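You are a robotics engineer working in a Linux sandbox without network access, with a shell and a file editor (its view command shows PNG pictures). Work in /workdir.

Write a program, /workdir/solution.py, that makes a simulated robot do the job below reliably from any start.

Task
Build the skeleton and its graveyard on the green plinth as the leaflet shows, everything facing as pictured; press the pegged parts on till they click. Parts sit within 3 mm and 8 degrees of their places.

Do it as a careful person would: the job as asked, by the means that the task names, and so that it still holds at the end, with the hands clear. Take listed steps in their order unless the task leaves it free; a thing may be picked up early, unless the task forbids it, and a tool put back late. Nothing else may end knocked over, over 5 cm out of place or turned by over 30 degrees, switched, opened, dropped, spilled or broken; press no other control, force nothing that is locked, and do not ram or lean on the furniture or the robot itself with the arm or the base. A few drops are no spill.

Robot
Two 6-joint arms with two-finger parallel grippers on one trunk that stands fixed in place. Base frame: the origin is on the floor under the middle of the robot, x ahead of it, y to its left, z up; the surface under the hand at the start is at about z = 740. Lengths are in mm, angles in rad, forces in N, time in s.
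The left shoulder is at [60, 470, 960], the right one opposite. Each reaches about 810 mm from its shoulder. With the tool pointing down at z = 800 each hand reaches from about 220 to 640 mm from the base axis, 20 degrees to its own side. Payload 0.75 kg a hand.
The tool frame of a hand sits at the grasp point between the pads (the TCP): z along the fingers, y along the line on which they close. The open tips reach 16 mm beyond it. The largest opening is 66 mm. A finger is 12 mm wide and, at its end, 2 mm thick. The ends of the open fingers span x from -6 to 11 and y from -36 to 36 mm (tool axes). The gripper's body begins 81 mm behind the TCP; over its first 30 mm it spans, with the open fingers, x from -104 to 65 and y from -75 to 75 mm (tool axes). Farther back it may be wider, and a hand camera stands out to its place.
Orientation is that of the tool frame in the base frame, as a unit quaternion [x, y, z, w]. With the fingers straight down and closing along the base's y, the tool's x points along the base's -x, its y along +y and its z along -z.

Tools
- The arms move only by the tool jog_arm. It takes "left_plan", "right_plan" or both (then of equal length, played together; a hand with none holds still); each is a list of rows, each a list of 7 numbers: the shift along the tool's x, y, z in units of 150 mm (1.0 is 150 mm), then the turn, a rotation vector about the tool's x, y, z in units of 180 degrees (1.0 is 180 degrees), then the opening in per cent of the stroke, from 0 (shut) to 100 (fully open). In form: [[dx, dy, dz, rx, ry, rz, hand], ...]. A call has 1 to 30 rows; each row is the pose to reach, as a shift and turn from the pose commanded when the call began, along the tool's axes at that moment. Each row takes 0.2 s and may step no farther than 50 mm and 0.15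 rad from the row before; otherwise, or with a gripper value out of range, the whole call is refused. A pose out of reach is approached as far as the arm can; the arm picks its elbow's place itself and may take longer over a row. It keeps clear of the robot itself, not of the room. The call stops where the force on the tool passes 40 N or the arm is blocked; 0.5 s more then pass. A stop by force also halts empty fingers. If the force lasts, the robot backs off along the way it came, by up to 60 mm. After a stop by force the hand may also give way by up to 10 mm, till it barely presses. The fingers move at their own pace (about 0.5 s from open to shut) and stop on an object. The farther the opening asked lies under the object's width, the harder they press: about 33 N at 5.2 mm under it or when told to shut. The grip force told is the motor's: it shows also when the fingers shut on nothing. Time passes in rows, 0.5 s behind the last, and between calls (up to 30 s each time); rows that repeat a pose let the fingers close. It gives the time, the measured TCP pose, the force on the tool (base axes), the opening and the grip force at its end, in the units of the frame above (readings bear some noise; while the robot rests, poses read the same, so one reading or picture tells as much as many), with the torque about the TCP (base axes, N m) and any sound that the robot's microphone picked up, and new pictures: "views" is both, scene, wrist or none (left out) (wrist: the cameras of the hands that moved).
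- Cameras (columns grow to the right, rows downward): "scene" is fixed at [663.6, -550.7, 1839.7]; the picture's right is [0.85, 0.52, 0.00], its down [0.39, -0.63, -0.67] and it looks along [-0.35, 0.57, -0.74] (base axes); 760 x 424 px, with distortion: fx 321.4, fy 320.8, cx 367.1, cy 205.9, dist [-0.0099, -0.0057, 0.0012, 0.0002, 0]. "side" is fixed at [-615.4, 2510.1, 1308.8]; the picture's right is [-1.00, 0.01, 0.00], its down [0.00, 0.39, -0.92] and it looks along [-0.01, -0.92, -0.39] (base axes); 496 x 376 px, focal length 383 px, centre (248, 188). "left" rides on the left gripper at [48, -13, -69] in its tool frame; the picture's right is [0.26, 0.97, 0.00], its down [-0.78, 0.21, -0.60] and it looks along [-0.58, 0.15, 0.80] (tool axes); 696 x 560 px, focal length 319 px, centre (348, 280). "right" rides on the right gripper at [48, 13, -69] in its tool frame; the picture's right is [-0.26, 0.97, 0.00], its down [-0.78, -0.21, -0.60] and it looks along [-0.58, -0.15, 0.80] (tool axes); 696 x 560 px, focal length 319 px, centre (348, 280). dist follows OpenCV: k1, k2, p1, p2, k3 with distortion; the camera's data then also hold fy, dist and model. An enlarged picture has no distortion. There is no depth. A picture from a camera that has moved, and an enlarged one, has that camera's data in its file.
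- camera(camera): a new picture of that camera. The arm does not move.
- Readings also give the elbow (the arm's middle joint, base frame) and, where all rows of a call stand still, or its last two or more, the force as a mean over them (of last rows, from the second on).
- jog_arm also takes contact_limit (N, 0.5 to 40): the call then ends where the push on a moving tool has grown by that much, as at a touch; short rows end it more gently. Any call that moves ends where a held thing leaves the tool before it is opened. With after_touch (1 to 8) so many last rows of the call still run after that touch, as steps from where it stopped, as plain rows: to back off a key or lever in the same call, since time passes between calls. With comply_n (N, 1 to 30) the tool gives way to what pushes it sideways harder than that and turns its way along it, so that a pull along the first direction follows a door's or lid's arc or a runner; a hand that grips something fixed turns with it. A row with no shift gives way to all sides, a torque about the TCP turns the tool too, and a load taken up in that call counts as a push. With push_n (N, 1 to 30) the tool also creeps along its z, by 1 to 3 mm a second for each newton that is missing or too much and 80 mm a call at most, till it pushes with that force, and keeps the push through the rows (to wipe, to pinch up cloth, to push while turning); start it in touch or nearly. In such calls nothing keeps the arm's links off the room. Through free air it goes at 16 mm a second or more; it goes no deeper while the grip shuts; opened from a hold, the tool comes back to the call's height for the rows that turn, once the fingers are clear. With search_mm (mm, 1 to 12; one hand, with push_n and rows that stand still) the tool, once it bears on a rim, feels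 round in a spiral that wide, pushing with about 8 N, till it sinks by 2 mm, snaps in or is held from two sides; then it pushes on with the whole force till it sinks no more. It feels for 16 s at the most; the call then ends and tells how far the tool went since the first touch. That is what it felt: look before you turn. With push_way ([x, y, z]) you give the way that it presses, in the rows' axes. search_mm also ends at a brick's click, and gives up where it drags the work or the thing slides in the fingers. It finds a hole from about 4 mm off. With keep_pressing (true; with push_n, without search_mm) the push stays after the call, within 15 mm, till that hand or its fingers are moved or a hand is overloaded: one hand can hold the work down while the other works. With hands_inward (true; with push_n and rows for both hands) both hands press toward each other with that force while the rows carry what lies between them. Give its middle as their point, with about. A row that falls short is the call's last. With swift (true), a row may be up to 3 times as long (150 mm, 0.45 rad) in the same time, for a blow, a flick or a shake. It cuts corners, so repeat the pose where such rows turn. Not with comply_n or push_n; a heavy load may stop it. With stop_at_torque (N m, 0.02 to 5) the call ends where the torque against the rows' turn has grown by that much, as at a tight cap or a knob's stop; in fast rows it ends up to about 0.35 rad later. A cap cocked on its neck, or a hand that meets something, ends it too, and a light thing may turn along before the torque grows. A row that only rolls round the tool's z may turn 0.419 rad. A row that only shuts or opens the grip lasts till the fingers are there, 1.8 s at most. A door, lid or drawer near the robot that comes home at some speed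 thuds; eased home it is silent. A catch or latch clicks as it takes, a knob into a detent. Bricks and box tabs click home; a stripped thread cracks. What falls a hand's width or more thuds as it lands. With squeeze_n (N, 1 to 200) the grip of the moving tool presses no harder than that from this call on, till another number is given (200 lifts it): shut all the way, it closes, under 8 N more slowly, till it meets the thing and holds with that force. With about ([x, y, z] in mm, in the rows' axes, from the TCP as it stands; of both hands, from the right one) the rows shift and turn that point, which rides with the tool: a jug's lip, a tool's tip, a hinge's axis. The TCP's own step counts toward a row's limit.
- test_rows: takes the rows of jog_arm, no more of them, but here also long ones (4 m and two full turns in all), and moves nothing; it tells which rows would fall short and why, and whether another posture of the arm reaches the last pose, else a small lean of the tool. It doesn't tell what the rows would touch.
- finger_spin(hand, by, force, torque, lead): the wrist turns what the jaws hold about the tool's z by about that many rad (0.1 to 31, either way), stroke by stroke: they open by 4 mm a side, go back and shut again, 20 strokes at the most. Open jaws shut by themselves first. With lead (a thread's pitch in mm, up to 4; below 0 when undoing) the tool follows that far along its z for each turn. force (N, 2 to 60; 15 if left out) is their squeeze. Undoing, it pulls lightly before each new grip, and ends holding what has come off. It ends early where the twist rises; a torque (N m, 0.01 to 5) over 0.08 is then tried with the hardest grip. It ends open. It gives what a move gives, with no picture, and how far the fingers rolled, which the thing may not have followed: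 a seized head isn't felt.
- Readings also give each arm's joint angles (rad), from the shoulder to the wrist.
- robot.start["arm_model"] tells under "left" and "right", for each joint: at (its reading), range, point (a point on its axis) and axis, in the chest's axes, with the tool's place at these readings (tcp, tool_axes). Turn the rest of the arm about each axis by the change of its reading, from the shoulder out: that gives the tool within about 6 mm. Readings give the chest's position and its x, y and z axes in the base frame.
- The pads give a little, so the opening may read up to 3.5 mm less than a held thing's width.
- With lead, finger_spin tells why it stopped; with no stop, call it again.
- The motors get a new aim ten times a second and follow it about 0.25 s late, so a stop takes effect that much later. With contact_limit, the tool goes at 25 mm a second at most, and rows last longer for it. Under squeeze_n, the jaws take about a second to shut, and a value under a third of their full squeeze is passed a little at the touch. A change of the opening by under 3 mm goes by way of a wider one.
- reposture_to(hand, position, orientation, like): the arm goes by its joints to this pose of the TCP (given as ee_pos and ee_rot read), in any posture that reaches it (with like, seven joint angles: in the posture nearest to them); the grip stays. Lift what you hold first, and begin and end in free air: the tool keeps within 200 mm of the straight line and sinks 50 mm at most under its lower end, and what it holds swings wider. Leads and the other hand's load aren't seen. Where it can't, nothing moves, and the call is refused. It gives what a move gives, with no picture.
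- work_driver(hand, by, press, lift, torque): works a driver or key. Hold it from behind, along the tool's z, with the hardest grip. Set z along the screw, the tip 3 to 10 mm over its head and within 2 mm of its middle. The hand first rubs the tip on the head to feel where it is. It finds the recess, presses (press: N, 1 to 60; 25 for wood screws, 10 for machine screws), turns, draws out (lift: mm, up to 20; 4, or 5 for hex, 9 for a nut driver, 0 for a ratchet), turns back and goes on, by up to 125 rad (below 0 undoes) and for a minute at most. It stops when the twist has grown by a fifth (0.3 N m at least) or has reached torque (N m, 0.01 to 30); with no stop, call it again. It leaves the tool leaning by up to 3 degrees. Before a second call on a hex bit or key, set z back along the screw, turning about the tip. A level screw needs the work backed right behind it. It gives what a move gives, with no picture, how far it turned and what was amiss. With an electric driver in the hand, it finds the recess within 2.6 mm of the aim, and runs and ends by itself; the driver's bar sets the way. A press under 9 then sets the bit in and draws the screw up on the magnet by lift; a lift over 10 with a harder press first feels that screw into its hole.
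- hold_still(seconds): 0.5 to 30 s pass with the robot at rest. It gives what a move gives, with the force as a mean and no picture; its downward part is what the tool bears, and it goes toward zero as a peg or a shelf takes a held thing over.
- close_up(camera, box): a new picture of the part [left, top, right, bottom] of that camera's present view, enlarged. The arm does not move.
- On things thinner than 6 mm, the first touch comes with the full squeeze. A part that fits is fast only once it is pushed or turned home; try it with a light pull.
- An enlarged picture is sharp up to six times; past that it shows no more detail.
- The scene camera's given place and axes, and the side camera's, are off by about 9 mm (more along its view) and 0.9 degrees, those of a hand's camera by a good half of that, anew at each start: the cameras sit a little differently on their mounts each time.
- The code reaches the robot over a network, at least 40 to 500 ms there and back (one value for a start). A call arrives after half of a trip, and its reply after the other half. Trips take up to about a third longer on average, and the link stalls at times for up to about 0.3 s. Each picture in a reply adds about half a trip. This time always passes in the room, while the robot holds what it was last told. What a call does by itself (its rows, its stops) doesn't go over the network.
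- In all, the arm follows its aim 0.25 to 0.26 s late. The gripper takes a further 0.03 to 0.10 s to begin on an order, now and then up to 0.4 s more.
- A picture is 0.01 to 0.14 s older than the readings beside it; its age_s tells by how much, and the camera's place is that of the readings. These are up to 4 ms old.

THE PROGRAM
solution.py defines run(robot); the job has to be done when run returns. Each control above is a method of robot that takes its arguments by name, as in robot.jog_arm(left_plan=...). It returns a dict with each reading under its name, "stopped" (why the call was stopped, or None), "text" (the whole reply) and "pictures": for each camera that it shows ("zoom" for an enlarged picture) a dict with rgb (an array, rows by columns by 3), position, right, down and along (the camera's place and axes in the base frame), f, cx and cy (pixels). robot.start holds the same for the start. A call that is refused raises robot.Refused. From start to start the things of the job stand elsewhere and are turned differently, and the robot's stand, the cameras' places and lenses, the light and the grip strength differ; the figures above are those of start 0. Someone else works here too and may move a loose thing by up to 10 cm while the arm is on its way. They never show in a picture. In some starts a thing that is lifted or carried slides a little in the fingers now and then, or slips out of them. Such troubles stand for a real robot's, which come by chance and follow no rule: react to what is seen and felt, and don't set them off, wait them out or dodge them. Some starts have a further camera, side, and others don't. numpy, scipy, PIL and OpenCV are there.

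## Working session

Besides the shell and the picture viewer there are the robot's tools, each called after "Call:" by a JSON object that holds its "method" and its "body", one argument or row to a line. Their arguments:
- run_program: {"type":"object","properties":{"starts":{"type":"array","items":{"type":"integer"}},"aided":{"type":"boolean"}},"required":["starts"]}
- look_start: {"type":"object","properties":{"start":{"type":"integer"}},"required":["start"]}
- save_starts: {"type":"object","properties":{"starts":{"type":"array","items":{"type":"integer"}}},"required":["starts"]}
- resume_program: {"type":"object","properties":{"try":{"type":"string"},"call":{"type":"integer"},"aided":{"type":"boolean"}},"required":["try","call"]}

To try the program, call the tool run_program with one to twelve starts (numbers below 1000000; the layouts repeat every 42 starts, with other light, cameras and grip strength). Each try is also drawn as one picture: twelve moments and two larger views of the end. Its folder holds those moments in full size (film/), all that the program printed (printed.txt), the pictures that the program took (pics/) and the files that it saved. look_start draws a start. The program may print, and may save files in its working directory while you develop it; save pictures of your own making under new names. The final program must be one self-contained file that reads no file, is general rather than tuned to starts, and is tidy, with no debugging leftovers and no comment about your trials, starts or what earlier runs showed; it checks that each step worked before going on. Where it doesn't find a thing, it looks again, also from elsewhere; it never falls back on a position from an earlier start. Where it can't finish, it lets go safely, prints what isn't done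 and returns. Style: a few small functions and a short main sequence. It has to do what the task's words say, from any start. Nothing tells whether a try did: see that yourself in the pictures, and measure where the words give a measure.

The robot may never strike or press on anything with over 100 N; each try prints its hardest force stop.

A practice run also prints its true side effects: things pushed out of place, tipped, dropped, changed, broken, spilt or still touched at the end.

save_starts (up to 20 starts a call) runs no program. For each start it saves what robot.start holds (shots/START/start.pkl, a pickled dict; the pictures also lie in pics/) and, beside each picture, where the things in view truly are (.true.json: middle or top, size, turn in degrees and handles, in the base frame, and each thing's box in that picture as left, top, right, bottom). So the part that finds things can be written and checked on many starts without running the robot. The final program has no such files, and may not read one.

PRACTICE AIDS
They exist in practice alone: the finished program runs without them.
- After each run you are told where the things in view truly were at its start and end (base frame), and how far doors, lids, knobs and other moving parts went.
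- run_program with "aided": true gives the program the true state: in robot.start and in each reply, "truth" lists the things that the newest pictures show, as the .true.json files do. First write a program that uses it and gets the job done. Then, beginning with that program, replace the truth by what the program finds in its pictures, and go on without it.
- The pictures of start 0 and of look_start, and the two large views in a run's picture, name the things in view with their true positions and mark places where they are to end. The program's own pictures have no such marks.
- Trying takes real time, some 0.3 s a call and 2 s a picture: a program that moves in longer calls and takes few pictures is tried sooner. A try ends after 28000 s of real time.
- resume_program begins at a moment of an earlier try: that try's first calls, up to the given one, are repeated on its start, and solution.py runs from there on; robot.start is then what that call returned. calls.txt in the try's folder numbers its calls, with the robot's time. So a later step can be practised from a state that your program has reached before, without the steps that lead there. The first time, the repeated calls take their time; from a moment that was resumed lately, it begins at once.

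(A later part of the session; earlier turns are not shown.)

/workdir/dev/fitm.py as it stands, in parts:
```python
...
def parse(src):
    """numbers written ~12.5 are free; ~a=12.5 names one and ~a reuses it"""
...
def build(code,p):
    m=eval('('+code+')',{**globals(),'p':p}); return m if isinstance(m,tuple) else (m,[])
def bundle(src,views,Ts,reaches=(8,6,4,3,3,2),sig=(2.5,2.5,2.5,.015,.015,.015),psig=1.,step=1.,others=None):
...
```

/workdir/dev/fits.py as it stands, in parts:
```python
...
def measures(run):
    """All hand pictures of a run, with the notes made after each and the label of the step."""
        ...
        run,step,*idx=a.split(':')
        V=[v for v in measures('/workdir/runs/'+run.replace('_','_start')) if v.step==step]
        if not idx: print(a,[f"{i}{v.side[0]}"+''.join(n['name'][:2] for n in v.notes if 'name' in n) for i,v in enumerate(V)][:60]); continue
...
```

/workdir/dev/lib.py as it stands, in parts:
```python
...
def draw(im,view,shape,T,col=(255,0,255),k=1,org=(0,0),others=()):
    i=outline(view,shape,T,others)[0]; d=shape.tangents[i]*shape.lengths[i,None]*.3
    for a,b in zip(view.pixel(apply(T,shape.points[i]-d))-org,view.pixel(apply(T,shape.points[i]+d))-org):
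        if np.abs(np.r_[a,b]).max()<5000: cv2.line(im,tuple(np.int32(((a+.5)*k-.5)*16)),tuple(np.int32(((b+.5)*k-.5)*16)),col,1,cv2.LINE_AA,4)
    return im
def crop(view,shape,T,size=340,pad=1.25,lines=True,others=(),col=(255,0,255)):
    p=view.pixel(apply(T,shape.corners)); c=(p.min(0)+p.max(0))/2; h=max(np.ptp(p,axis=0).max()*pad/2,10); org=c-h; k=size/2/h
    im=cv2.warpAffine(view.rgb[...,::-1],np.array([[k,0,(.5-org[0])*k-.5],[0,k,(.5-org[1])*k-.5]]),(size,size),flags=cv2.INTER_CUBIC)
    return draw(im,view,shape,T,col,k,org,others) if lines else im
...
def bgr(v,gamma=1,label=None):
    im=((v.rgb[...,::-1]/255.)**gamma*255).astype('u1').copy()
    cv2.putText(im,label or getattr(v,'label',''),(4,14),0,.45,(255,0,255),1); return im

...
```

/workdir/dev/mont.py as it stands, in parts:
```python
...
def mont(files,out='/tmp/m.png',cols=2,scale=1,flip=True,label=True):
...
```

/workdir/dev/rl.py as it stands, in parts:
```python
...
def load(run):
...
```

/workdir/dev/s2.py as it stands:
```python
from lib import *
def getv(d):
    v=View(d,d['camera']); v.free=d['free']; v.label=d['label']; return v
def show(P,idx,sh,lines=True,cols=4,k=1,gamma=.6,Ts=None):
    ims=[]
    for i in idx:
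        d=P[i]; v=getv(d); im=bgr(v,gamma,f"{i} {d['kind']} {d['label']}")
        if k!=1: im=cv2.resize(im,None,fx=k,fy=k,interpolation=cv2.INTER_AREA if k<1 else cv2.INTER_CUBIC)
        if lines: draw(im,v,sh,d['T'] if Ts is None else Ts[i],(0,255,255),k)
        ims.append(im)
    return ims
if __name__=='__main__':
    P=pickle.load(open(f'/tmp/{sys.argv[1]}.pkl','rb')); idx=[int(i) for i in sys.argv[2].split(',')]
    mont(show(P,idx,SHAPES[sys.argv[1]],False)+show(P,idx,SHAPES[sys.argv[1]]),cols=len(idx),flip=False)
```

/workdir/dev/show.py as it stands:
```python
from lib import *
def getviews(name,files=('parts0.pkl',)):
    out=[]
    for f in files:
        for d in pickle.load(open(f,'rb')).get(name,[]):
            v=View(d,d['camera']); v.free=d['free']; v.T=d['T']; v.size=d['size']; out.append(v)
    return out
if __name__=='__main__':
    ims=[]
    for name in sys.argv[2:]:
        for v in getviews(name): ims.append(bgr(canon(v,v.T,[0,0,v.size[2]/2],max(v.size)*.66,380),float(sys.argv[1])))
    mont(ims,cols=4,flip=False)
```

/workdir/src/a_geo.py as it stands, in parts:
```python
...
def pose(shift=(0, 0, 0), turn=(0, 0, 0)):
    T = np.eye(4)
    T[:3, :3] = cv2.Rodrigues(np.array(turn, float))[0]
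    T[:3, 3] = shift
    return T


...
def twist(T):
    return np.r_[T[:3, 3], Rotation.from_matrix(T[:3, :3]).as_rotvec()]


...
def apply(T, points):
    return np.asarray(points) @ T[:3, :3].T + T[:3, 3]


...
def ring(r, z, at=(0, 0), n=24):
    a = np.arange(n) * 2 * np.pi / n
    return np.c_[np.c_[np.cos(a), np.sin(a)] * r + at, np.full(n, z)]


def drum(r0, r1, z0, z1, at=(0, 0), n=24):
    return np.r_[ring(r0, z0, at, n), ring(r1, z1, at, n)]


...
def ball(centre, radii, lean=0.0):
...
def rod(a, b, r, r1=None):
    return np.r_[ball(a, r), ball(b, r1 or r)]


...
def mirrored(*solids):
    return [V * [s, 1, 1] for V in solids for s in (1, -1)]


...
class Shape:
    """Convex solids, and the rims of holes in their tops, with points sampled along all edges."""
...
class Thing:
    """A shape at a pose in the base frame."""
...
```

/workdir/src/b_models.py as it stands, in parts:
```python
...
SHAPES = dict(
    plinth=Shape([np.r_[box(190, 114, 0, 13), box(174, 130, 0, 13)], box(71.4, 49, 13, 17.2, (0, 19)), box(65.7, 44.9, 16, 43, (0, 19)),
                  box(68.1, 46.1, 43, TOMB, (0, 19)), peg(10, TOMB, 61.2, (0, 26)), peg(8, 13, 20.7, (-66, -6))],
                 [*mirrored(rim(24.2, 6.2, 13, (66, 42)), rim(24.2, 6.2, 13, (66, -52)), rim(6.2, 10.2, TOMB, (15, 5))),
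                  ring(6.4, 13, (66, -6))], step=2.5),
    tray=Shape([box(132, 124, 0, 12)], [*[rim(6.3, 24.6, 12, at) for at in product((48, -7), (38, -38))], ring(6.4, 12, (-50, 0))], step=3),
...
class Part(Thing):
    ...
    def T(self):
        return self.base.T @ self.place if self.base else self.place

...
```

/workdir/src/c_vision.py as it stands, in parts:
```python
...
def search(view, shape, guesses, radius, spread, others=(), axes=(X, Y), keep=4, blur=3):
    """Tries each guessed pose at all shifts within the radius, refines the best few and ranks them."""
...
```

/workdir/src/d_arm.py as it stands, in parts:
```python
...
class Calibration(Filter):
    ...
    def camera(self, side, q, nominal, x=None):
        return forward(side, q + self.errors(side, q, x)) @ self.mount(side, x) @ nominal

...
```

View /tmp/m.png

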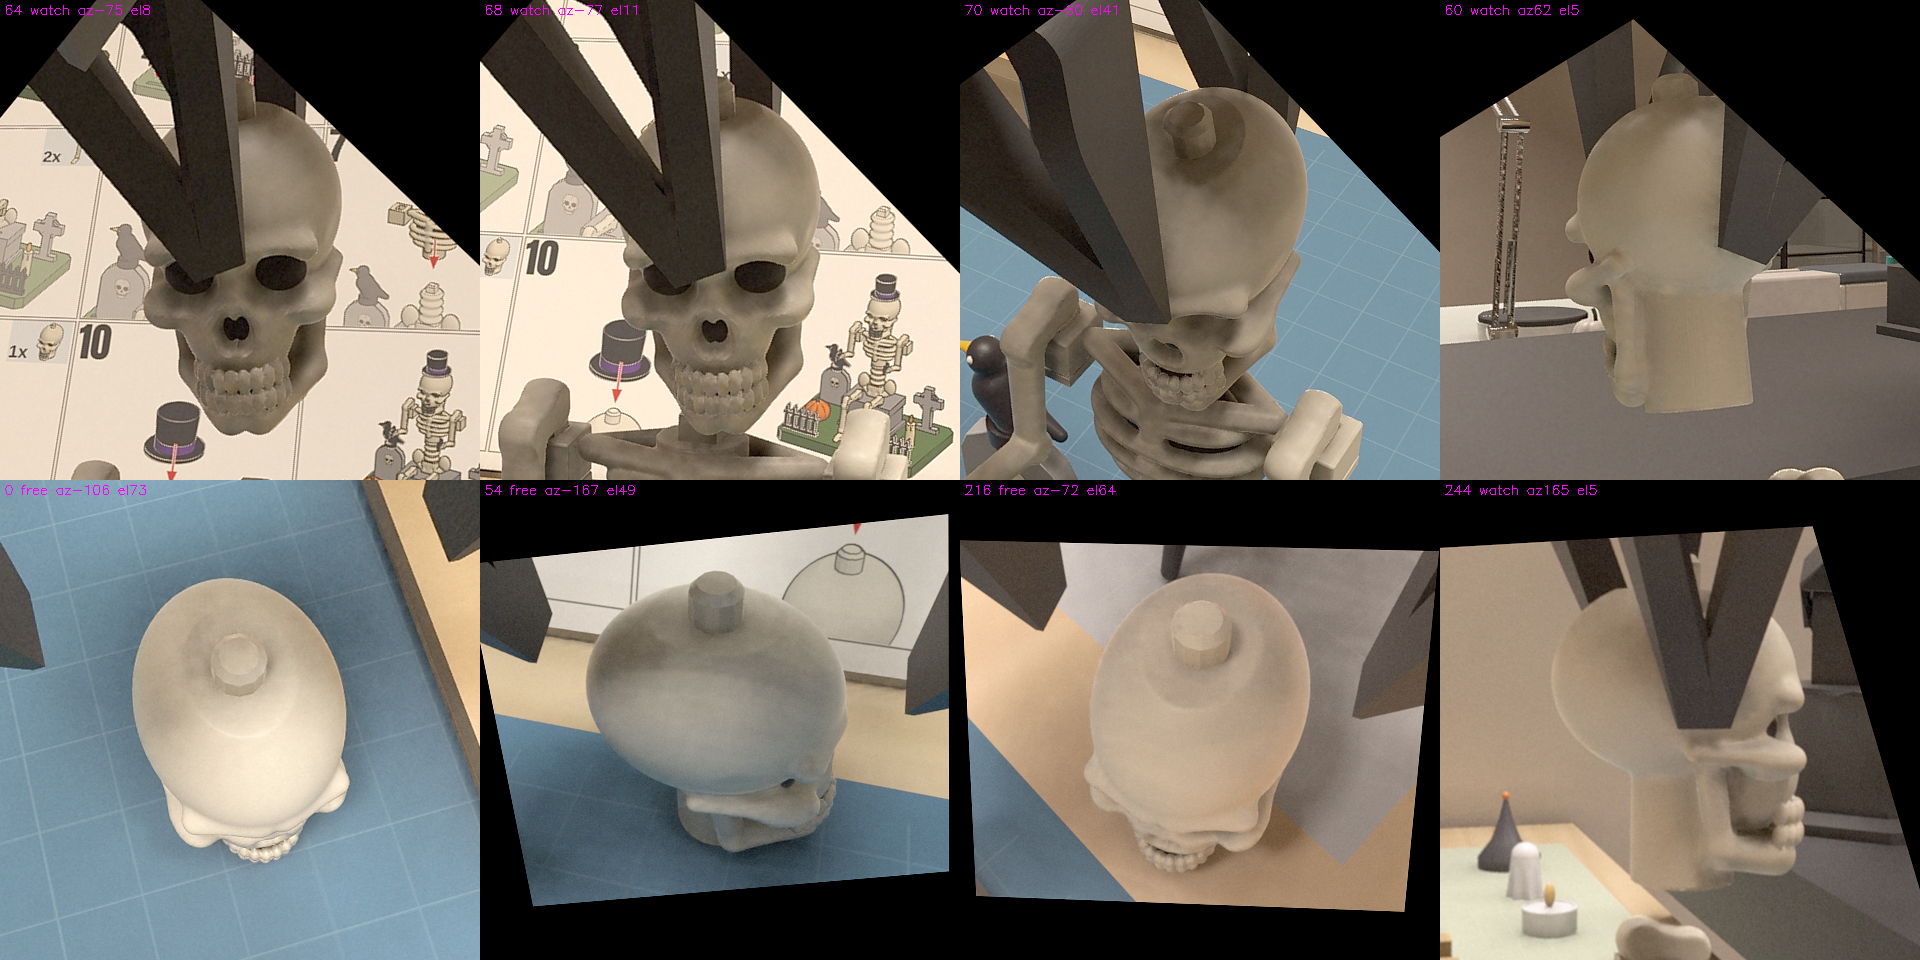

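```bash
cd /workdir/dev; export OMP_NUM_THREADS=1; cat > f8.py <<'E'
from fitm import *
from s2 import getv
P=pickle.load(open('/tmp/skull.pkl','rb'))
def oval(rx,rz,at,yaw=0): return apply(pose(at,Z*rad(yaw))@pose(turn=X*np.pi/2),ring((rx,rz),0))
import fitm; fitm.oval=oval
src="""[drum(~r=9.5,~r,0,25), ball((0,~0.3,~40.7),(~19.7,~24.5,~19.7)).clip(None,59.4),
 np.r_[drum(4.6,4.6,59,63.8,n=12),ring(3.3,65.1,n=12)], drum(~t=9,~t,~4.9,~13.8,(0,~-17.1)),
 ball((0,~-13,~23.9),(~12.8,~11,~11.1)),
 *mirrored(rod((~13.6,~-18.3,~36.8),(~2.2,~-22.4,~35.4),~2.8), rod((~14.5,~-18.5,~23.5),(~15.8,~-2.1,~23.8),~3.6,~2.2),
 rod((~12.7,~-5.1,~20),(~a=12.2,~b=-7,~c=6),~2.4), rod((~a,~b,~c),(~1.5,~-21.5,~3),~2.4))],
 [oval(~w=4.8,~h=3.4,(~ex=8.2,~ey=-22,~ez=30),0),oval(~w,~h,(-~ex,~ey,~ez),0),oval(~2.3,~2.4,(0,~-24.3,~20.3))]"""
sh=Shape(*build(*parse(src)))
idx=[64,66,68,70,60,56,62,58,0,54,52,216,244,119,197,9,48,84,97,162,253,240,136,117,195,35,79,210,145,257,166]
views=[];Ts=[];oth=[]
for i in idx:
    d=P[i]; v=getv(d); v.free=v.free*(cv2.erode(np.uint8(v.rgb.max(2)>0),np.ones((7,7)))); v.free[:4]=v.free[-4:]=v.free[:,:4]=v.free[:,-4:]=0
    o=[Thing(Shape(s,step=50),T) for s,T in d['others']]; T=d['T']
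    if '77' in d['run'][-2:] and d['kind']=='watch':
        c=pose(Z*40)
        G=[T@c@pose(turn=[rad(a),rad(b),rad(g)])@inv(c) for a in(-6,0,6) for b in(-8,0,8) for g in(-21,-14,-7,0,7,14,21)]
        f=search(v,sh,G,6,(4,4,4,.08,.08,.08),o,v.camera[:3,:2].T,12,6)[0]; print(i,f.score,twist(inv(T@c)@f.T@c)*D); T=f.T
    views.append(v);Ts.append(T);oth.append(o)
out,sh,Tn,sc=bundle(src,views,Ts,others=oth,sig=(2,2,2,.03,.03,.03))
print(np.array(sc),'\n',out); print('offset',np.mean([twist(inv(a)@T) for a,T in list(zip(Ts,Tn))[8:]],0)*D)
pickle.dump((idx,Tn),open('/tmp/sk_T.pkl','wb'))
mont([draw(bgr(views[i],.6),views[i],sh,Tn[i],(0,255,255),others=oth[i]) for i in(0,3,4,5,8,9,13,14)],cols=4,flip=False)
E
rm -f /tmp/m.png; time python f8.py
```

```text
64 0.4288491415727072 [ 0.02  1.36 -0.14  4.45 -4.    8.1 ]
66 0.4213219670211907 [ 0.5  -0.72  0.09  2.61 -1.1  12.11]
68 0.43159970713037266 [-0.45 -0.32  0.89  3.38 -1.33 10.47]
70 0.4335898984323741 [-0.7   2.95 -0.23  6.1   1.08 16.69]
60 0.4598998172481507 [-0.66  0.66  0.34  7.7   1.15 13.72]
56 0.4458443671434555 [ 0.16 -3.37  1.08  9.57  0.49 12.35]
62 0.47919272676296604 [ 0.98 -0.73  0.89  7.2  -7.94  8.91]
58 0.46757402455444264 [ 2.39 -4.55  0.56  9.74  0.3  18.66]
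[0.46 0.42 0.44 0.43 0.46 0.46 0.5  0.5  0.69 0.58 0.57 0.58 0.49 0.55 0.48 0.54 0.57 0.78 0.78 0.85 0.83 0.65 0.62 0.58 0.58 0.55 0.6  0.55 0.58 0.56 0.51] 
 [drum(~r=9.4,~r,0,25), ball((0,~0.3,~40.7),(~19.8,~24.5,~19.8)).clip(None,59.4),
 np.r_[drum(4.6,4.6,59,63.8,n=12),ring(3.3,65.1,n=12)], drum(~t=9.1,~t,~5.2,~13.8,(0,~-17.2)),
 ball((0,~-13.4,~24.1),(~12.9,~11.1,~11.3)),
 *mirrored(rod((~13.4,~-18.5,~37.2),(~2.1,~-22.3,~35.8),~2.9), rod((~14.3,~-18.2,~23.7),(~16.2,~-2.0,~24.1),~3.8,~2.3),
 rod((~12.6,~-4.9,~20.1),(~a=12.1,~b=-6.7,~c=6.9),~2.5), rod((~a,~b,~c),(~1.8,~-21.3,~2.8),~2.5))],
 [oval(~w=4.8,~h=3.3,(~ex=8.2,~ey=-22.2,~ez=30.1),0),oval(~w,~h,(-~ex,~ey,~ez),0),oval(~2.4,~2.4,(0,~-24.3,~20.5))]
offset [ 0.08  0.01 -0.2   0.01 -0.1   0.05]
real	0m27.698s
user	0m23.509s
sys	0m3.969s
```

View /tmp/m.png

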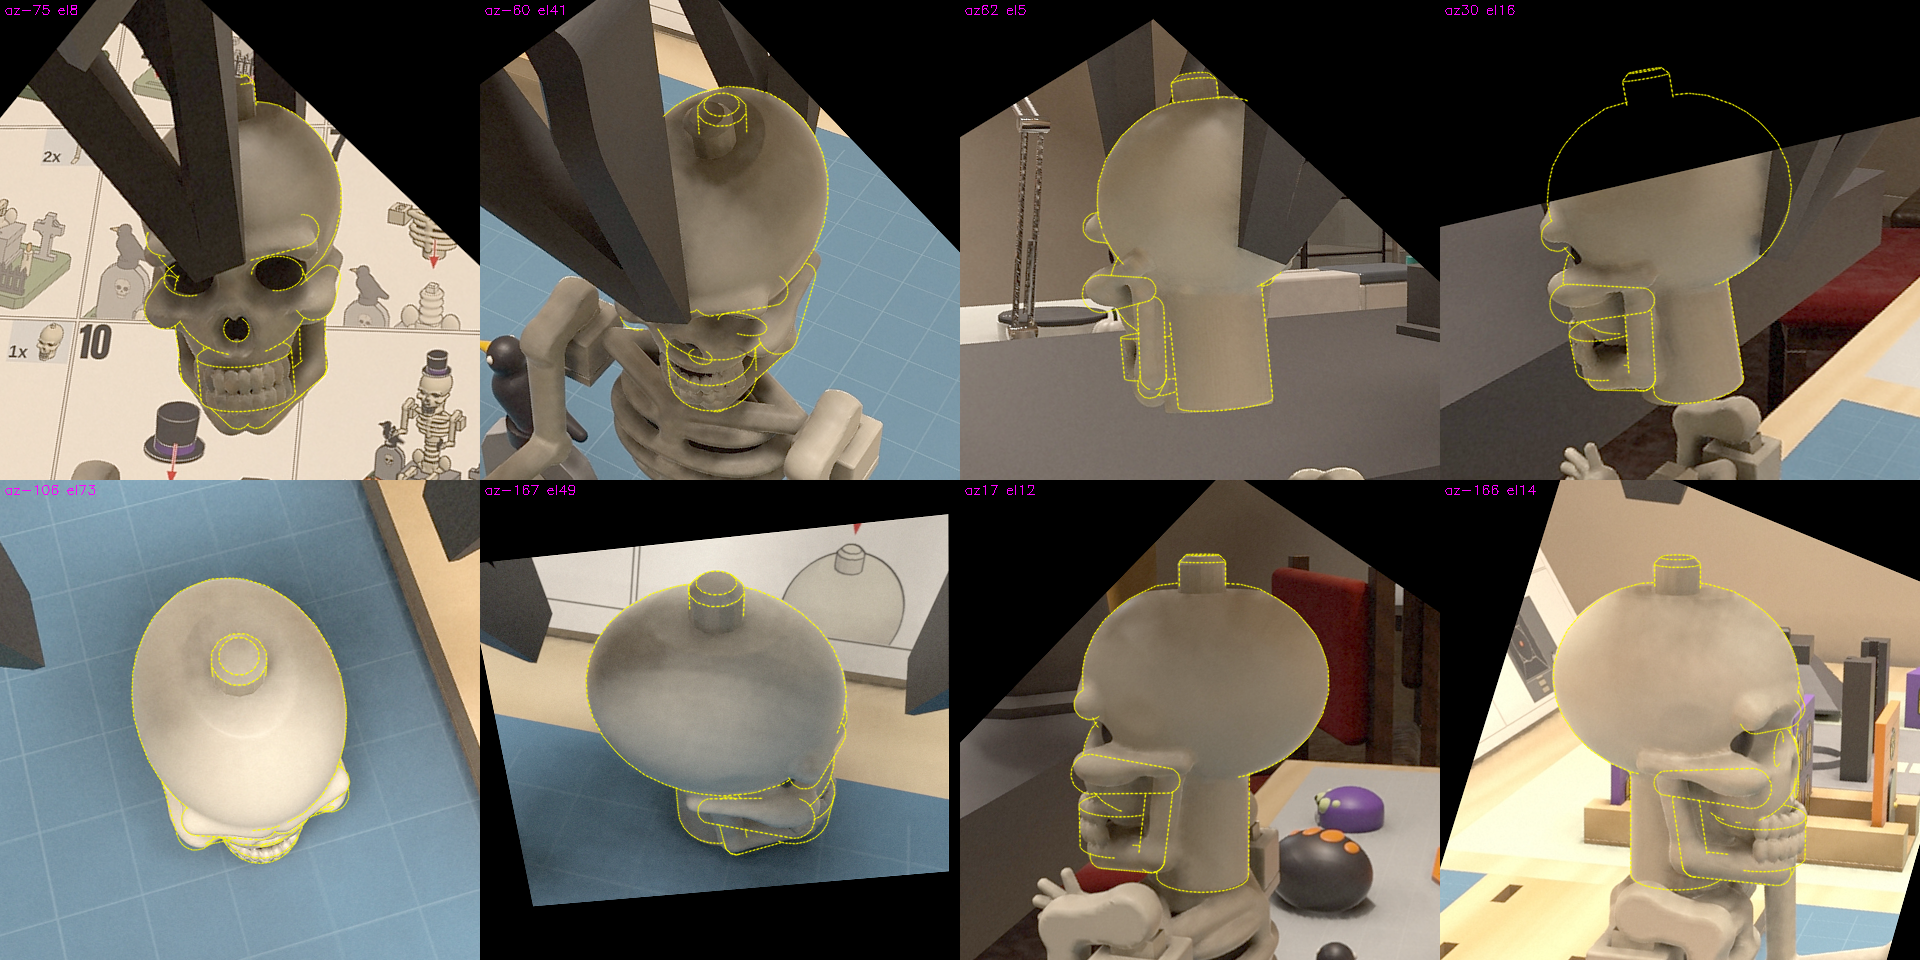

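```bash
cd /workdir/dev; grep -n "=====" ../runs/039_start82/out.txt | tail -3; awk '/===== ARM/{c++} c>=1' ../runs/039_start82/out.txt | cut -c1-210 | head -90
```

```text
387:===== BACKBONE call 966 real 3472
409:===== RIBCAGE call 1021 real 3655
431:===== ARM call 1078 real 3839
===== ARM call 1078 real 3839
  plan arm right cost 6.04 lean 14.0 10.0 w 8 from [494.4 -39.2] goal [329.8  37.7 881.    0.    0.  179.7]
  locate rack 0.71 6.34 [ 3.2 -2.2  1.  -0.2 -0.1 -0.1]
  sighted arm 0.51 [-0.3  0.3  1.1  0.3 -0.3 -0.3]
  sighted arm 0.46 [ 0.3 -0.4 -0.1  0.1 -0.2  0.6]
  width 7.0 8 [ 0.4  0.  -1.6]
  lock right 0.59 2150.29 [ 0.4  0.1  1.4  0.3  0.3 -0. ]
  watch 1.18 270 [-0.  -1.  -0.3] [-0.2 -1.   1.9 -1.4  1.4  0.8]
  lock left 0.67 3022.89 [-0.5 -2.6  0.8 -0.3 -0.5  0.3]
  measure [-2.7 -0.  28.8  0.3 -0.4 -1.1] dH [ 1.7 -0.4 -0.5 -0.2 -0.5  1. ] dB [-0.3 -0.  -0.2] [-0.1 -0.7 -0.1] 0.58 0.66 0.57 0.69 0.71 0.50
    aimed 3 [-0.1  0.2 14.4] 0.71
  measure [-0.5  0.2 14.1  0.1 -0.1 -0.5] dH [0.1 0.2 0.3 0.  0.1 0.3] dB [ 0.1 -0.2  0.1] [-0.1 -0.2  0.1] 0.59 0.66 0.58 0.66 0.71 0.49
    aimed 1 [-0.4 -0.7 13.3] 0.42
    dip 0 [-0.6 -0.9 12.8]
    dip 4 [-0.6 -0.7 12.5]
    dip 6 [0.5 2.  7.2]
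  measure [ 0.9  0.9  6.5  1.  -0.1 -0.5] dH [-0.8 -0.   0.1  0.3  0.4  0. ] dB [ 0.7 -0.2  0.2] [0.4 0.  0.4] 0.57 0.69 0.59 0.63 0.70 0.47
    press 2 [ 1.2  1.1  0.7  1.3 -0.5 -0.6] [-2.9 -5.1  1.1] 7.0
    press 4 [ 4.6  1.4 -0.1  1.3 -1.3 -0.9] [-4.  -8.4  1.7] 7.0
  measure [ 2.6  0.4  0.   0.2 -1.   0. ] dH [ 0.4  0.1 -0.5  0.   0.   0.2] dB [ 0.7 -1.8  0.4] [ 0.4 -1.5 -0.1] 0.58 0.36 0.59 0.41 0.69 0.53
    aimed 3 [-0.5  0.1 12.8] 0.49
  measure [-0.3 -0.2 12.7  0.2 -0.4 -1.9] dH [ 0.5  0.   0.4  0.1 -0.4  0.1] dB [ 0.1  1.7 -0.3] [ 0.1  1.  -0. ] 0.58 0.69 0.60 0.60 0.68 0.49
    aimed 0 [-0.3 -0.2 12.7] 0.15
    dip 0 [-0.6 -1.4 10. ]
    dip 4 [0.4 1.  5.7]
  measure [ 0.7  0.5  5.6  1.1 -0.6 -1.7] dH [-0.7 -0.3 -0.1  0.1  0.4 -0.2] dB [-0.1 -0.1 -0.1] [ 0.2  0.2 -0.2] 0.56 0.70 0.60 0.62 0.69 0.48
    press 2 [ 1.9 -1.3 -0.1  0.9 -1.  -1.6] [2.8 4.3 2.4] 7.0
  measure [ 1.7 -0.   1.   0.6 -1.1 -2.1] dH [-0.1  0.1  0.   0.1  0.1 -0.1] dB [-0.5  0.1 -0.2] [ 0.1  0.1 -0.2] 0.56 0.68 0.60 0.61 0.67 0.51
    aimed 2 [ 0.1 -0.4 15.7] 0.47
  measure [-0.5 -1.2 15.6  0.2  0.   0. ] dH [ 0.7 -0.3  0.  -0.1 -0.5 -0.1] dB [ 0.2 -0.2  0.1] [ 0.  -0.2  0.1] 0.57 0.69 0.59 0.59 0.66 0.50
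    aimed 1 [-0.3 -1.  16.3] 0.36
    dip 0 [ 0.2 -1.1 10.3]
    dip 4 [1.  0.9 5. ]
  measure [ 1.2  0.5  4.5  1.8 -0.6 -0.3] dH [-0.3  0.3  0.1 -0.   0.2  0.2] dB [0.4 0.1 0. ] [0.2 0.1 0.1] 0.54 0.69 0.58 0.61 0.69 0.50
    press 2 [ 2.  -0.4  0.   1.7 -1.3 -0.5] [-4.1 -9.9 -0.1] 7.0
  measure [ 1.6  0.6  0.8  1.4 -1.5 -0.6] dH [-0.3  0.5 -0.3  0.   0.4  0.2] dB [-0.1 -0.7  0. ] [ 0.  -0.5 -0.1] 0.54 0.69 0.55 0.63 0.71 0.50
    aimed 2 [-0.4 -0.3 14.5] 0.18
  measure [ 0.3 -0.5 14.2  0.1  0.3 -0.1] dH [ 0.6 -0.5  0.2 -0.1 -0.4  0.1] dB [-0.3  0.6  0.1] [-0.   0.4 -0.1] 0.58 0.70 0.54 0.65 0.68 0.50
    aimed 4 [ 0.2 -0.8 14.6] 0.53
    dip 0 [ 0.  -1.2  9.9]
    dip 4 [0.5 0.4 5.6]
  measure [ 1.   0.3  5.5  0.8 -0.1 -0.3] dH [-0.4 -0.2  0.1 -0.2 -0.3 -0.1] dB [-0.  0. -0.] [ 0.   0.6 -0.1] 0.57 0.68 0.46 0.64 0.66 0.45
    press 2 [ 2.8 -0.8 -0.8  0.8 -0.7 -0.3] [ 0.6 -0.6  1.9] 7.0
  measure [ 1.9 -0.1 -0.2 -0.5 -0.4 -0.5] dH [-0.4  0.   0.3  0.   0.6 -0.1] dB [-1.2 -0.2 -0.2] [-0.1 -0.6 -0.1] 0.54 0.68 0.47 0.63 0.67 0.53
  lock left 0.66 2969.67 [ 0.4  1.1  0.4 -0.2  0.5 -1.9]
  check left 0.32 0.43 203.25 3.78 [ 2.8  0.5 -2.8  0.3  1.  -1.7]
  lock right 0.55 2080.74 [ 0.4  1.2 -0.7 -1.1  0.1 -2. ]
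  check right 0.24 0.4 124.88 4.08 [3.9 0.  1.6 0.5 0.  1.8]
TROUBLE Lost(arm)
  sight [330.5   8.5] 0.52 2.02 17.35 [-0.8  0.  -0.6]
  sight [358.9 229.1] 0.35 7.18 15.02 [ 0.  1. -0.]
  sight [366.4   7. ] 0.51 1.46 12.1 [ 0. -0. -1.]
  sight [391.6 230.3] 0.36 7.1 17.58 [-0.   1.  -0.1]
  sight [296.6  13.1] 0.57 1.56 16.23 [ 0.1 -0.  -1. ]
  sight [487.9 230.6] 0.27 7.23 -8.51 [0.  1.  0.1]
  sight [377.8 189. ] 0.37 5.94 16.01 [-0.7  0.   0.7]
  sight [358.3  94.3] 0.65 2.12 28.74 [ 0. -0. -1.]
  sight [290.1  81.6] 0.0 0.0 -inf [-0.  1. -0.]
  sight [511.9 -48.2] 0.31 5.85 3.1 [ 0.3 -0.  -1. ]
  sight [498.7 -58.8] 0.0 0.0 -inf [-0.  1. -0.]
  sight [502.5 -36.6] 0.23 6.64 -18.53 [-0.7  0.   0.7]
  sight [417.5 186.2] 0.4 5.82 22.09 [-0.7  0.   0.7]
  sight [465.  186.3] 0.38 3.81 11.11 [-0.7  0.   0.7]
  sight [603.5 187.9] 0.39 4.8 16.93 [ 0.3 -0.1 -1. ]
  sight [548.4 116.2] 0.38 6.67 19.56 [-0.7  0.1  0.7]
  sight [ 352.1 -451.3] 0.0 0.0 -inf [-0.  1. -0.]
  sight [ 337.6 -554.5] 0.34 8.92 12.48 [-0.  1.  0.]
  sight [ 603.9 -523.7] 0.38 4.3 12.7 [-0.8 -0.  -0.6]
  sight [335.6  12.9] 0.47 3.11 20.64 [-0.7  0.   0.7]
  sight [360.  -1.] 0.56 1.85 18.72 [ 0.  0. -1.]
  sight [292.1  16.3] 0.58 1.79 19.62 [ 0.  0. -1.]
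  sight [432.1 231.5] 0.36 5.97 13.04 [-0.7  0.   0.7]
  sight [359.7  94.5] 0.64 1.45 18.88 [-0. -0. -1.]
  sight [203.2  98.8] 0.34 4.78 7.52 [ 0.3 -0.1 -1. ]
  sight [510.6 -47.1] 0.37 4.14 11.49 [-0. -1.  0.]
  sight [604.8 186.5] 0.43 3.91 19.32 [ 0.2 -0.1 -1. ]
  sight [544.9 109. ] 0.45 3.48 19.88 [-0.8 -0.  -0.6]
Traceback (most recent call last):
  File "solution.py", line 2048, in run
    build(table, todo)
    ~~~~~^^^^^^^^^^^^^
  File "solution.py", line 1964, in build
    insist(table, add_part, part, table.named(base)[0], seat)
    ~~~~~~^^^^^^^^^^^^^^^^^^^^^^^^^^^^^^^^^^^^^^^^^^^^^^^^^^^
  File "solution.py", line 1902, in insist
    recover(table)
    ~~~~~~~^^^^^^^
  File "solution.py", line 1892, in recover
    find_again(table, thing)
    ~~~~~~~~~~^^^^^^^^^^^^^^
```

```bash
cd /workdir/dev; awk '/===== FENCE/{c++} c>=1' ../runs/039_start79/out.txt | cut -c1-170 | head -120
```

```text
===== FENCE call 275 real 1378
  plan fence right cost 0.08 lean 0.0 0.0 w 6 from [ 428.4 -361.6] goal [258.  66. 753.   0.   0.  90.]
  locate tray 0.66 14.21 [ 1.4 -0.7 -0.9 -0.1 -0.  -0.1]
  sighted fence 0.59 [ 0.5  0.  -0.6 -0.3  0.2  0. ]
  sighted fence 0.6 [ 0.1 -0.2 -0.4 -0.1 -0.3  0. ]
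  width 5.4 6 [0.4 0.  0.1]
  lock right 0.8 754.64 [-1.6  0.6 -0.3  0.1 -0.1 -0.3]
  watch 0.69 340 [-0.4 -0.7 -0.5] [-0.2 -0.7  1.4 -0.9  1.7  0.7]
  lock left 0.77 1397.88 [ 2.4  0.7 -0.2 -0.   0.1  0. ]
  measure [-0.6  0.6 28.7  0.8  0.2  0. ] dH [-0.1  0.1 -0.5 -0.2 -0.2  0.1] dB [-0.3  0.  -0.5] [-0.  -0.   0.1] 0.69 0.69 0.76 0.76 0.63 0.55
    aimed 1 [ 1.6 -0.7 14.3] 0.3
  measure [ 1.7 -0.8 13.2 -0.  -0.5 -0.1] dH [ 0.1  0.2  0.7  0.1 -0.1 -0. ] dB [ 0.1 -0.2  0.3] [-0.2 -0.1 -0.1] 0.68 0.68 0.72 0.72 0.61 0.55
    aimed 0 [ 1.7 -0.8 13.2] 0.25
    dip 0 [ 2.7 -0.8 10.5]
    dip 4 [ 2.9 -0.9 10.5]
    dip 6 [ 3.  -1.  10.5]
    dip 8 [ 3.2 -1.  10.4]
  measure [ 2.6 -0.4 10.1  0.5 -0.  -0.1] dH [ 0.6  2.1  0.   0.7 -0.1 -0.5] dB [-0.8 -0.1  0.3] [ 0.9  0.  -0.4] 0.68 0.73 0.71 0.71 0.60 0.40
    aimed 4 [ 1.9 -0.2 14.4] 0.68
  measure [ 2.2 -0.9 14.  -0.1 -0.  -0.5] dH [ 1.  -0.4  0.2  1.  -0.3  0.1] dB [1.  0.4 0. ] [ 0.2 -0.1  0.2] 0.69 0.69 0.71 0.71 0.61 0.32!
    aimed 0 [ 2.2 -0.9 14. ] 0.32
    dip 0 [ 1.3 -1.1 10.1]
    dip 4 [ 1.6 -1.3 10. ]
    dip 6 [ 1.4 -1.2 10.1]
    dip 8 [ 2.1 -1.4 10. ]
  measure [ 1.4 -0.4  9.3 -0.4  0.3 -0.4] dH [ 0.7  2.   0.8  0.8 -0.6 -0.2] dB [-0.5 -0.3 -0.2] [ 0.3 -0.1 -0.3] 0.68 0.69 0.71 0.71 0.61 0.35
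    aimed 4 [ 2.5 -1.8 15. ] 0.79
  measure [ 3.1 -2.2 15.3 -0.9 -0.8 -0.4] dH [ 0.9 -2.   0.4 -0.4 -0.2 -0.1] dB [ 1.6  1.1 -1.1] [-0.4  0.6  0.9] 0.64 0.70 0.71 0.71 0.63 0.34
    aimed 3 [ 2.4 -0.8 14.1] 0.43
    dip 0 [-1.2 -0.1  9.1]
    dip 4 [-0.5 -0.1  8.8]
    dip 6 [-0.  -0.2  8.4]
    dip 8 [-3.3  1.7  0.1]
  measure [-2.8  0.7 -0.9  0.2  1.4 -1. ] dH [ 0.9 -1.5  2.4  0.2  0.1  0.6] dB [ 1.2  0.8 -1.2] [-0.8  0.4  1. ] 0.82 0.82 0.67 0.67 0.67 0.34
    press 2 [-3.7  1.  -0.9  0.   1.  -0.9] [ -2.8 -10.3   3.3] 5.4
  measure [-2.4  0.5 -0.5  0.4  1.3 -1.6] dH [-1.   0.4 -0.3 -0.  -0.1 -0. ] dB [ 0.5 -0.9  0.1] [ 0.5 -0.4  0.3] 0.80 0.80 0.66 0.66 0.67 0.31!
    aimed 3 [ 0.2 -0.5 10.2] 0.48
  measure [-1.1  0.6  9.5 -0.3 -0.2  0.2] dH [ 1.   2.1  0.2 -0.1  0.2 -0.3] dB [-0.2 -1.   0.6] [ 0.8 -0.7 -0.4] 0.67 0.67 0.71 0.71 0.63 0.35
    aimed 6 [ 0.4 -0.8 11.4] 0.78
    dip 0 [-1.4 -0.   8.5]
    dip 4 [-0.4 -0.7  8.2]
    dip 6 [ 0.3 -0.9  8.1]
    dip 8 [ 0.8 -0.6  8.2]
  measure [ 1.7 -2.1  9.2 -0.8 -0.1  0. ] dH [-0.9 -1.7 -0.8  0.6 -0.   0.1] dB [ 0.1  0.3 -0.2] [-0.2 -0.1 -0.1] 0.66 0.66 0.72 0.72 0.67 0.36
    aimed 3 [ 0.5 -0.  11.4] 0.69
  measure [ 2.5 -1.3  9.9 -1.2  0.  -1.6] dH [ 0.8  0.4  1.3 -0.2  0.6  1.2] dB [ 2.6 -1.4  0.3] [ 1.3 -0.5  1. ] 0.49 0.71 0.71 0.71 0.61 0.34
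    aimed 2 [-0.2  0.2  8.2] 0.24
    dip 0 [-0.6  0.8  7.9]
    dip 4 [1.5 0.1 7.7]
    dip 6 [1.4 0.1 7.8]
    dip 8 [1.4 0.1 7.8]
  measure [ 3.6 -0.2  8.9 -0.3  0.3 -1.2] dH [-1.6  1.5 -2.3 -0.2 -0.3 -1.3] dB [-0.4 -0.6  1.2] [ 1.8 -0.4 -1.1] 0.73 0.73 0.71 0.71 0.65 0.33
  watch 0.73 340 [-0.  -0.9 -0.5] [ 0.  -1.1  2.2 -1.1  1.3  1. ]
  lock left 0.74 1201.3 [ 1.  -0.2 -0.8  0.2 -0.   0.1]
  measure [ 2.2 -1.1  8.3 -0.5 -0.1 -1.9] dH [ 1.8 -0.7  0.2  0.2 -0.5  0.7] dB [ 0.  -0.   0.4] [ 1.3 -0.1 -0.5] 0.73 0.73 0.65 0.66 0.67 0.33
    aimed 3 [ 1.3 -0.8 11.2] 0.48
  measure [ 0.2 -0.4 10.6 -0.4 -0.2  0.4] dH [ 1.2  0.9  0.5  0.4  0.2 -0.6] dB [ 0.1 -0.2  0.3] [ 0.5  0.1 -0.2] 0.65 0.66 0.65 0.65 0.58 0.35
    aimed 1 [ 0.9 -0.7 10.5] 0.37
    dip 0 [ 0.1 -0.6  9.4]
    dip 4 [-0.5 -0.1  7.7]
    dip 6 [ 0.5 -0.3  7.6]
    dip 8 [ 0.8 -0.3  7.6]
  measure [ 1.2 -0.6  8.  -0.8  0.1  0.4] dH [-0.8  0.5 -0.5  0.9 -0.1  0.1] dB [-0.4 -0.3  0.1] [ 0.5  0.1 -0.4] 0.64 0.65 0.65 0.65 0.55 0.34
    aimed 1 [ 1.9 -1.5 13.8] 0.55
  measure [ 2.1 -1.6 14.6 -0.8 -0.6  0.8] dH [-0.1 -0.7 -0.8 -0.1 -0.  -0.4] dB [ 0.2  0.6 -0.1] [-0.  -0.2  0. ] 0.62 0.62 0.63 0.63 0.55 0.31!
    aimed 0 [ 2.1 -1.6 14.6] 0.46
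    dip 0 [ 0.4 -1.1  8.9]
    dip 4 [ 0.9 -1.1  8.7]
    dip 6 [ 1.  -1.1  8.7]
    dip 8 [ 1.5 -1.1  8.8]
  measure [ 1.6 -1.2  8.4 -0.7 -0.3  0.8] dH [-0.1 -0.4  1.2  0.1 -0.3  0.3] dB [-0.   0.2 -0.6] [-0.4  0.3 -0. ] 0.64 0.65 0.64 0.64 0.56 0.39
    aimed 2 [ 0.4 -0.  10.9] 0.65
  measure [ 0.6 -0.3 10.7 -0.2 -0.1  0.4] dH [ 0.3  0.6 -0.2 -0.3  0.  -0.2] dB [ 0.2 -0.4  0.4] [ 0.5 -0.4 -0.1] 0.65 0.66 0.65 0.65 0.57 0.36
    aimed 0 [ 0.6 -0.3 10.7] 0.22
    dip 0 [-0.8 -0.1  8.6]
    dip 4 [ 0.  -0.3  8.6]
    dip 6 [ 0.2 -0.3  8.7]
    dip 8 [ 0.5 -0.3  8.4]
  measure [ 0.6 -0.2  8.4  0.1  0.2  0.2] dH [-0.5  0.3  0.3 -0.1  0.   0.2] dB [-0.4 -0.2 -0. ] [ 0.1  0.1 -0.2] 0.65 0.66 0.65 0.65 0.55 0.37
    aimed 5 [ 1.6 -0.6 12.1] 0.29
  measure [ 1.5 -0.3 12.9  0.1 -0.4  0.5] dH [-0.9  0.2 -1.  -0.   0.2  0. ] dB [-0.6 -0.2  0.3] [ 0.1 -0.3 -0.5] 0.63 0.63 0.64 0.64 0.56 0.35
    aimed 2 [ 2.  -1.3 14.1] 0.22
    dip 0 [-0.6 -1.   9.4]
    dip 4 [-0.4 -1.1  9.4]
    dip 6 [-0.4 -1.   9.4]
    dip 8 [-0.4 -1.1  9.4]
  measure [ 0.2 -1.9  9.5 -0.2  0.3  1. ] dH [-0.5 -0.7 -0.2  0.3 -0.2 -0.4] dB [-0.  -0.1 -0.2] [-0.3 -0.   0. ] 0.67 0.68 0.65 0.64 0.54 0.32!
    aimed 4 [ 2.6 -1.4 14.8] 0.45
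  measure [ 1.  -1.8 14.4 -1.  -0.5  0.7] dH [ 1.5 -1.7  1.2  0.5 -0.1  0.7] dB [ 0.2  0.9 -0.9] [-1.  -0.3  0.5] 0.62 0.61 0.63 0.63 0.56 0.33
    aimed 1 [ 2.4 -1.4 14.6] 0.28
    dip 0 [ 0.4 -0.   9. ]
    dip 4 [ 0.4 -0.2  9. ]
    dip 6 [ 0.5 -0.3  8.9]
    dip 8 [ 0.6 -0.3  8.9]
  measure [ 0.6  0.4  8.3 -0.3 -0.3  0.8] dH [-0.   1.3  0.8 -0.7  0.  -0.3] dB [-0.2 -0.6 -0.2] [-0.   0.2 -0. ] 0.67 0.67 0.64 0.64 0.58 0.38
  watch 1.25 340 [-0.7 -0.4 -0.5] [-0.4 -0.5  0.6 -0.7  2.   2.1]
  lock left 0.75 1386.33 [-2.8 -1.7  1.5 -0.2 -0.1 -0. ]
  measure [ 2.2  1.3  8.8  0.  -0.3  1.1] dH [-1.2 -0.3  0.8 -0.1 -0.2 -0.2] dB [ 0.3  1.  -1.6] [-1.9  1.6  1.5] 0.66 0.66 0.66 0.66 0.67 0.40
    aimed 2 [ 1.  -0.4 10.5] 0.3
  measure [ 1.3 -0.1 10.6  0.5 -0.2  1.1] dH [-0.5  0.3 -0.8 -0.6  0.1 -0.2] dB [-0.3 -0.3  0.5] [ 0.3 -0.5 -0.4] 0.65 0.66 0.67 0.67 0.66 0.33!
    aimed 1 [ 0.8  0.1 10.7] 0.49
    dip 0 [ 0.7 -0.   9. ]
    dip 4 [0.9 0.  9. ]
    dip 6 [ 1.4 -0.2  8.8]
    dip 8 [ 1.7 -0.4  8.8]
  measure [0.5 0.8 8.1 0.4 0.1 0.9] dH [ 1.1  1.   0.5 -0.2  0.2  0.3] dB [ 0.1 -0.1  0.1] [-0.1  0.1  0.1] 0.65 0.65 0.67 0.67 0.69 0.34
    aimed 5 [ 1.4 -1.2 12.9] 0.44
  measure [ 1.5 -1.  13.4  0.4 -0.5  1. ] dH [-0.2  0.1 -1.  -0.3  0.1 -0.4] dB [ 0.  -0.2  0.3] [ 0.2 -0.3 -0.2] 0.63 0.63 0.69 0.69 0.66 0.30!
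    aimed 0 [ 1.5 -1.  13.4] 0.3
    dip 0 [-0.3 -0.4  8.8]
    dip 4 [ 0.6 -0.7  8.7]
    dip 6 [ 0.9 -1.   8.7]
    dip 8 [ 1.4 -1.2  8.7]
  measure [ 1.2 -1.3  8.4  0.4  0.2  1.1] dH [-0.2  0.   0.  -0.3  0.3 -0. ] dB [-0.2 -0.2  0.5] [ 0.2 -0.2 -0.2] 0.67 0.67 0.67 0.67 0.68 0.31!
    aimed 6 [ 3.1 -0.7 15.7] 0.8
  measure [ 3.1 -0.4 16.   0.4 -0.3  1.3] dH [-0.2  0.1 -0.4 -0.4  0.2 -0. ] dB [-0.1 -0.1 -0. ] [ 0.2 -0.1 -0.3] 0.61 0.62 0.69 0.69 0.64 0.30!
    aimed 5 [ 2.3 -1.  13.9] 0.38
    dip 0 [ 1.8 -0.5  8.5]
    dip 4 [ 2.2 -0.7  8.4]
    dip 6 [ 2.2 -0.7  8.5]
```

```bash
cd /workdir/dev; export OMP_NUM_THREADS=1; rm -f /tmp/m.png; cat > z1.py <<'E'
from fits import *
ims=[]
for a in sys.argv[1:]:
    run,step,idx=a.split(':')
    V=[v for v in measures('/workdir/runs/'+run.replace('_','_start')) if v.step==step]
    for i in idx.split(','):
        v=V[int(i.strip('r'))]; n=[n for n in v.notes if n['what'] in('fit','placed')][-1]
        v.rgb0=v.rgb; w=copy(v._v); w.rgb=((v.rgb/255.)**.55*255).astype('u1')
        im=crop(w,SHAPES[n['name']],n['T'],480,1.15,'r' not in i,col=(0,255,255))[::-1,::-1].copy(); cv2.putText(im,f'{run} {i}',(4,14),0,.5,(0,255,0),1); ims.append(im)
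mont(ims,cols=4,flip=False)
E
python z1.py 039_79:fence:7,r7,9,r9,11,r11,10,12
```

```text
(no output)
```

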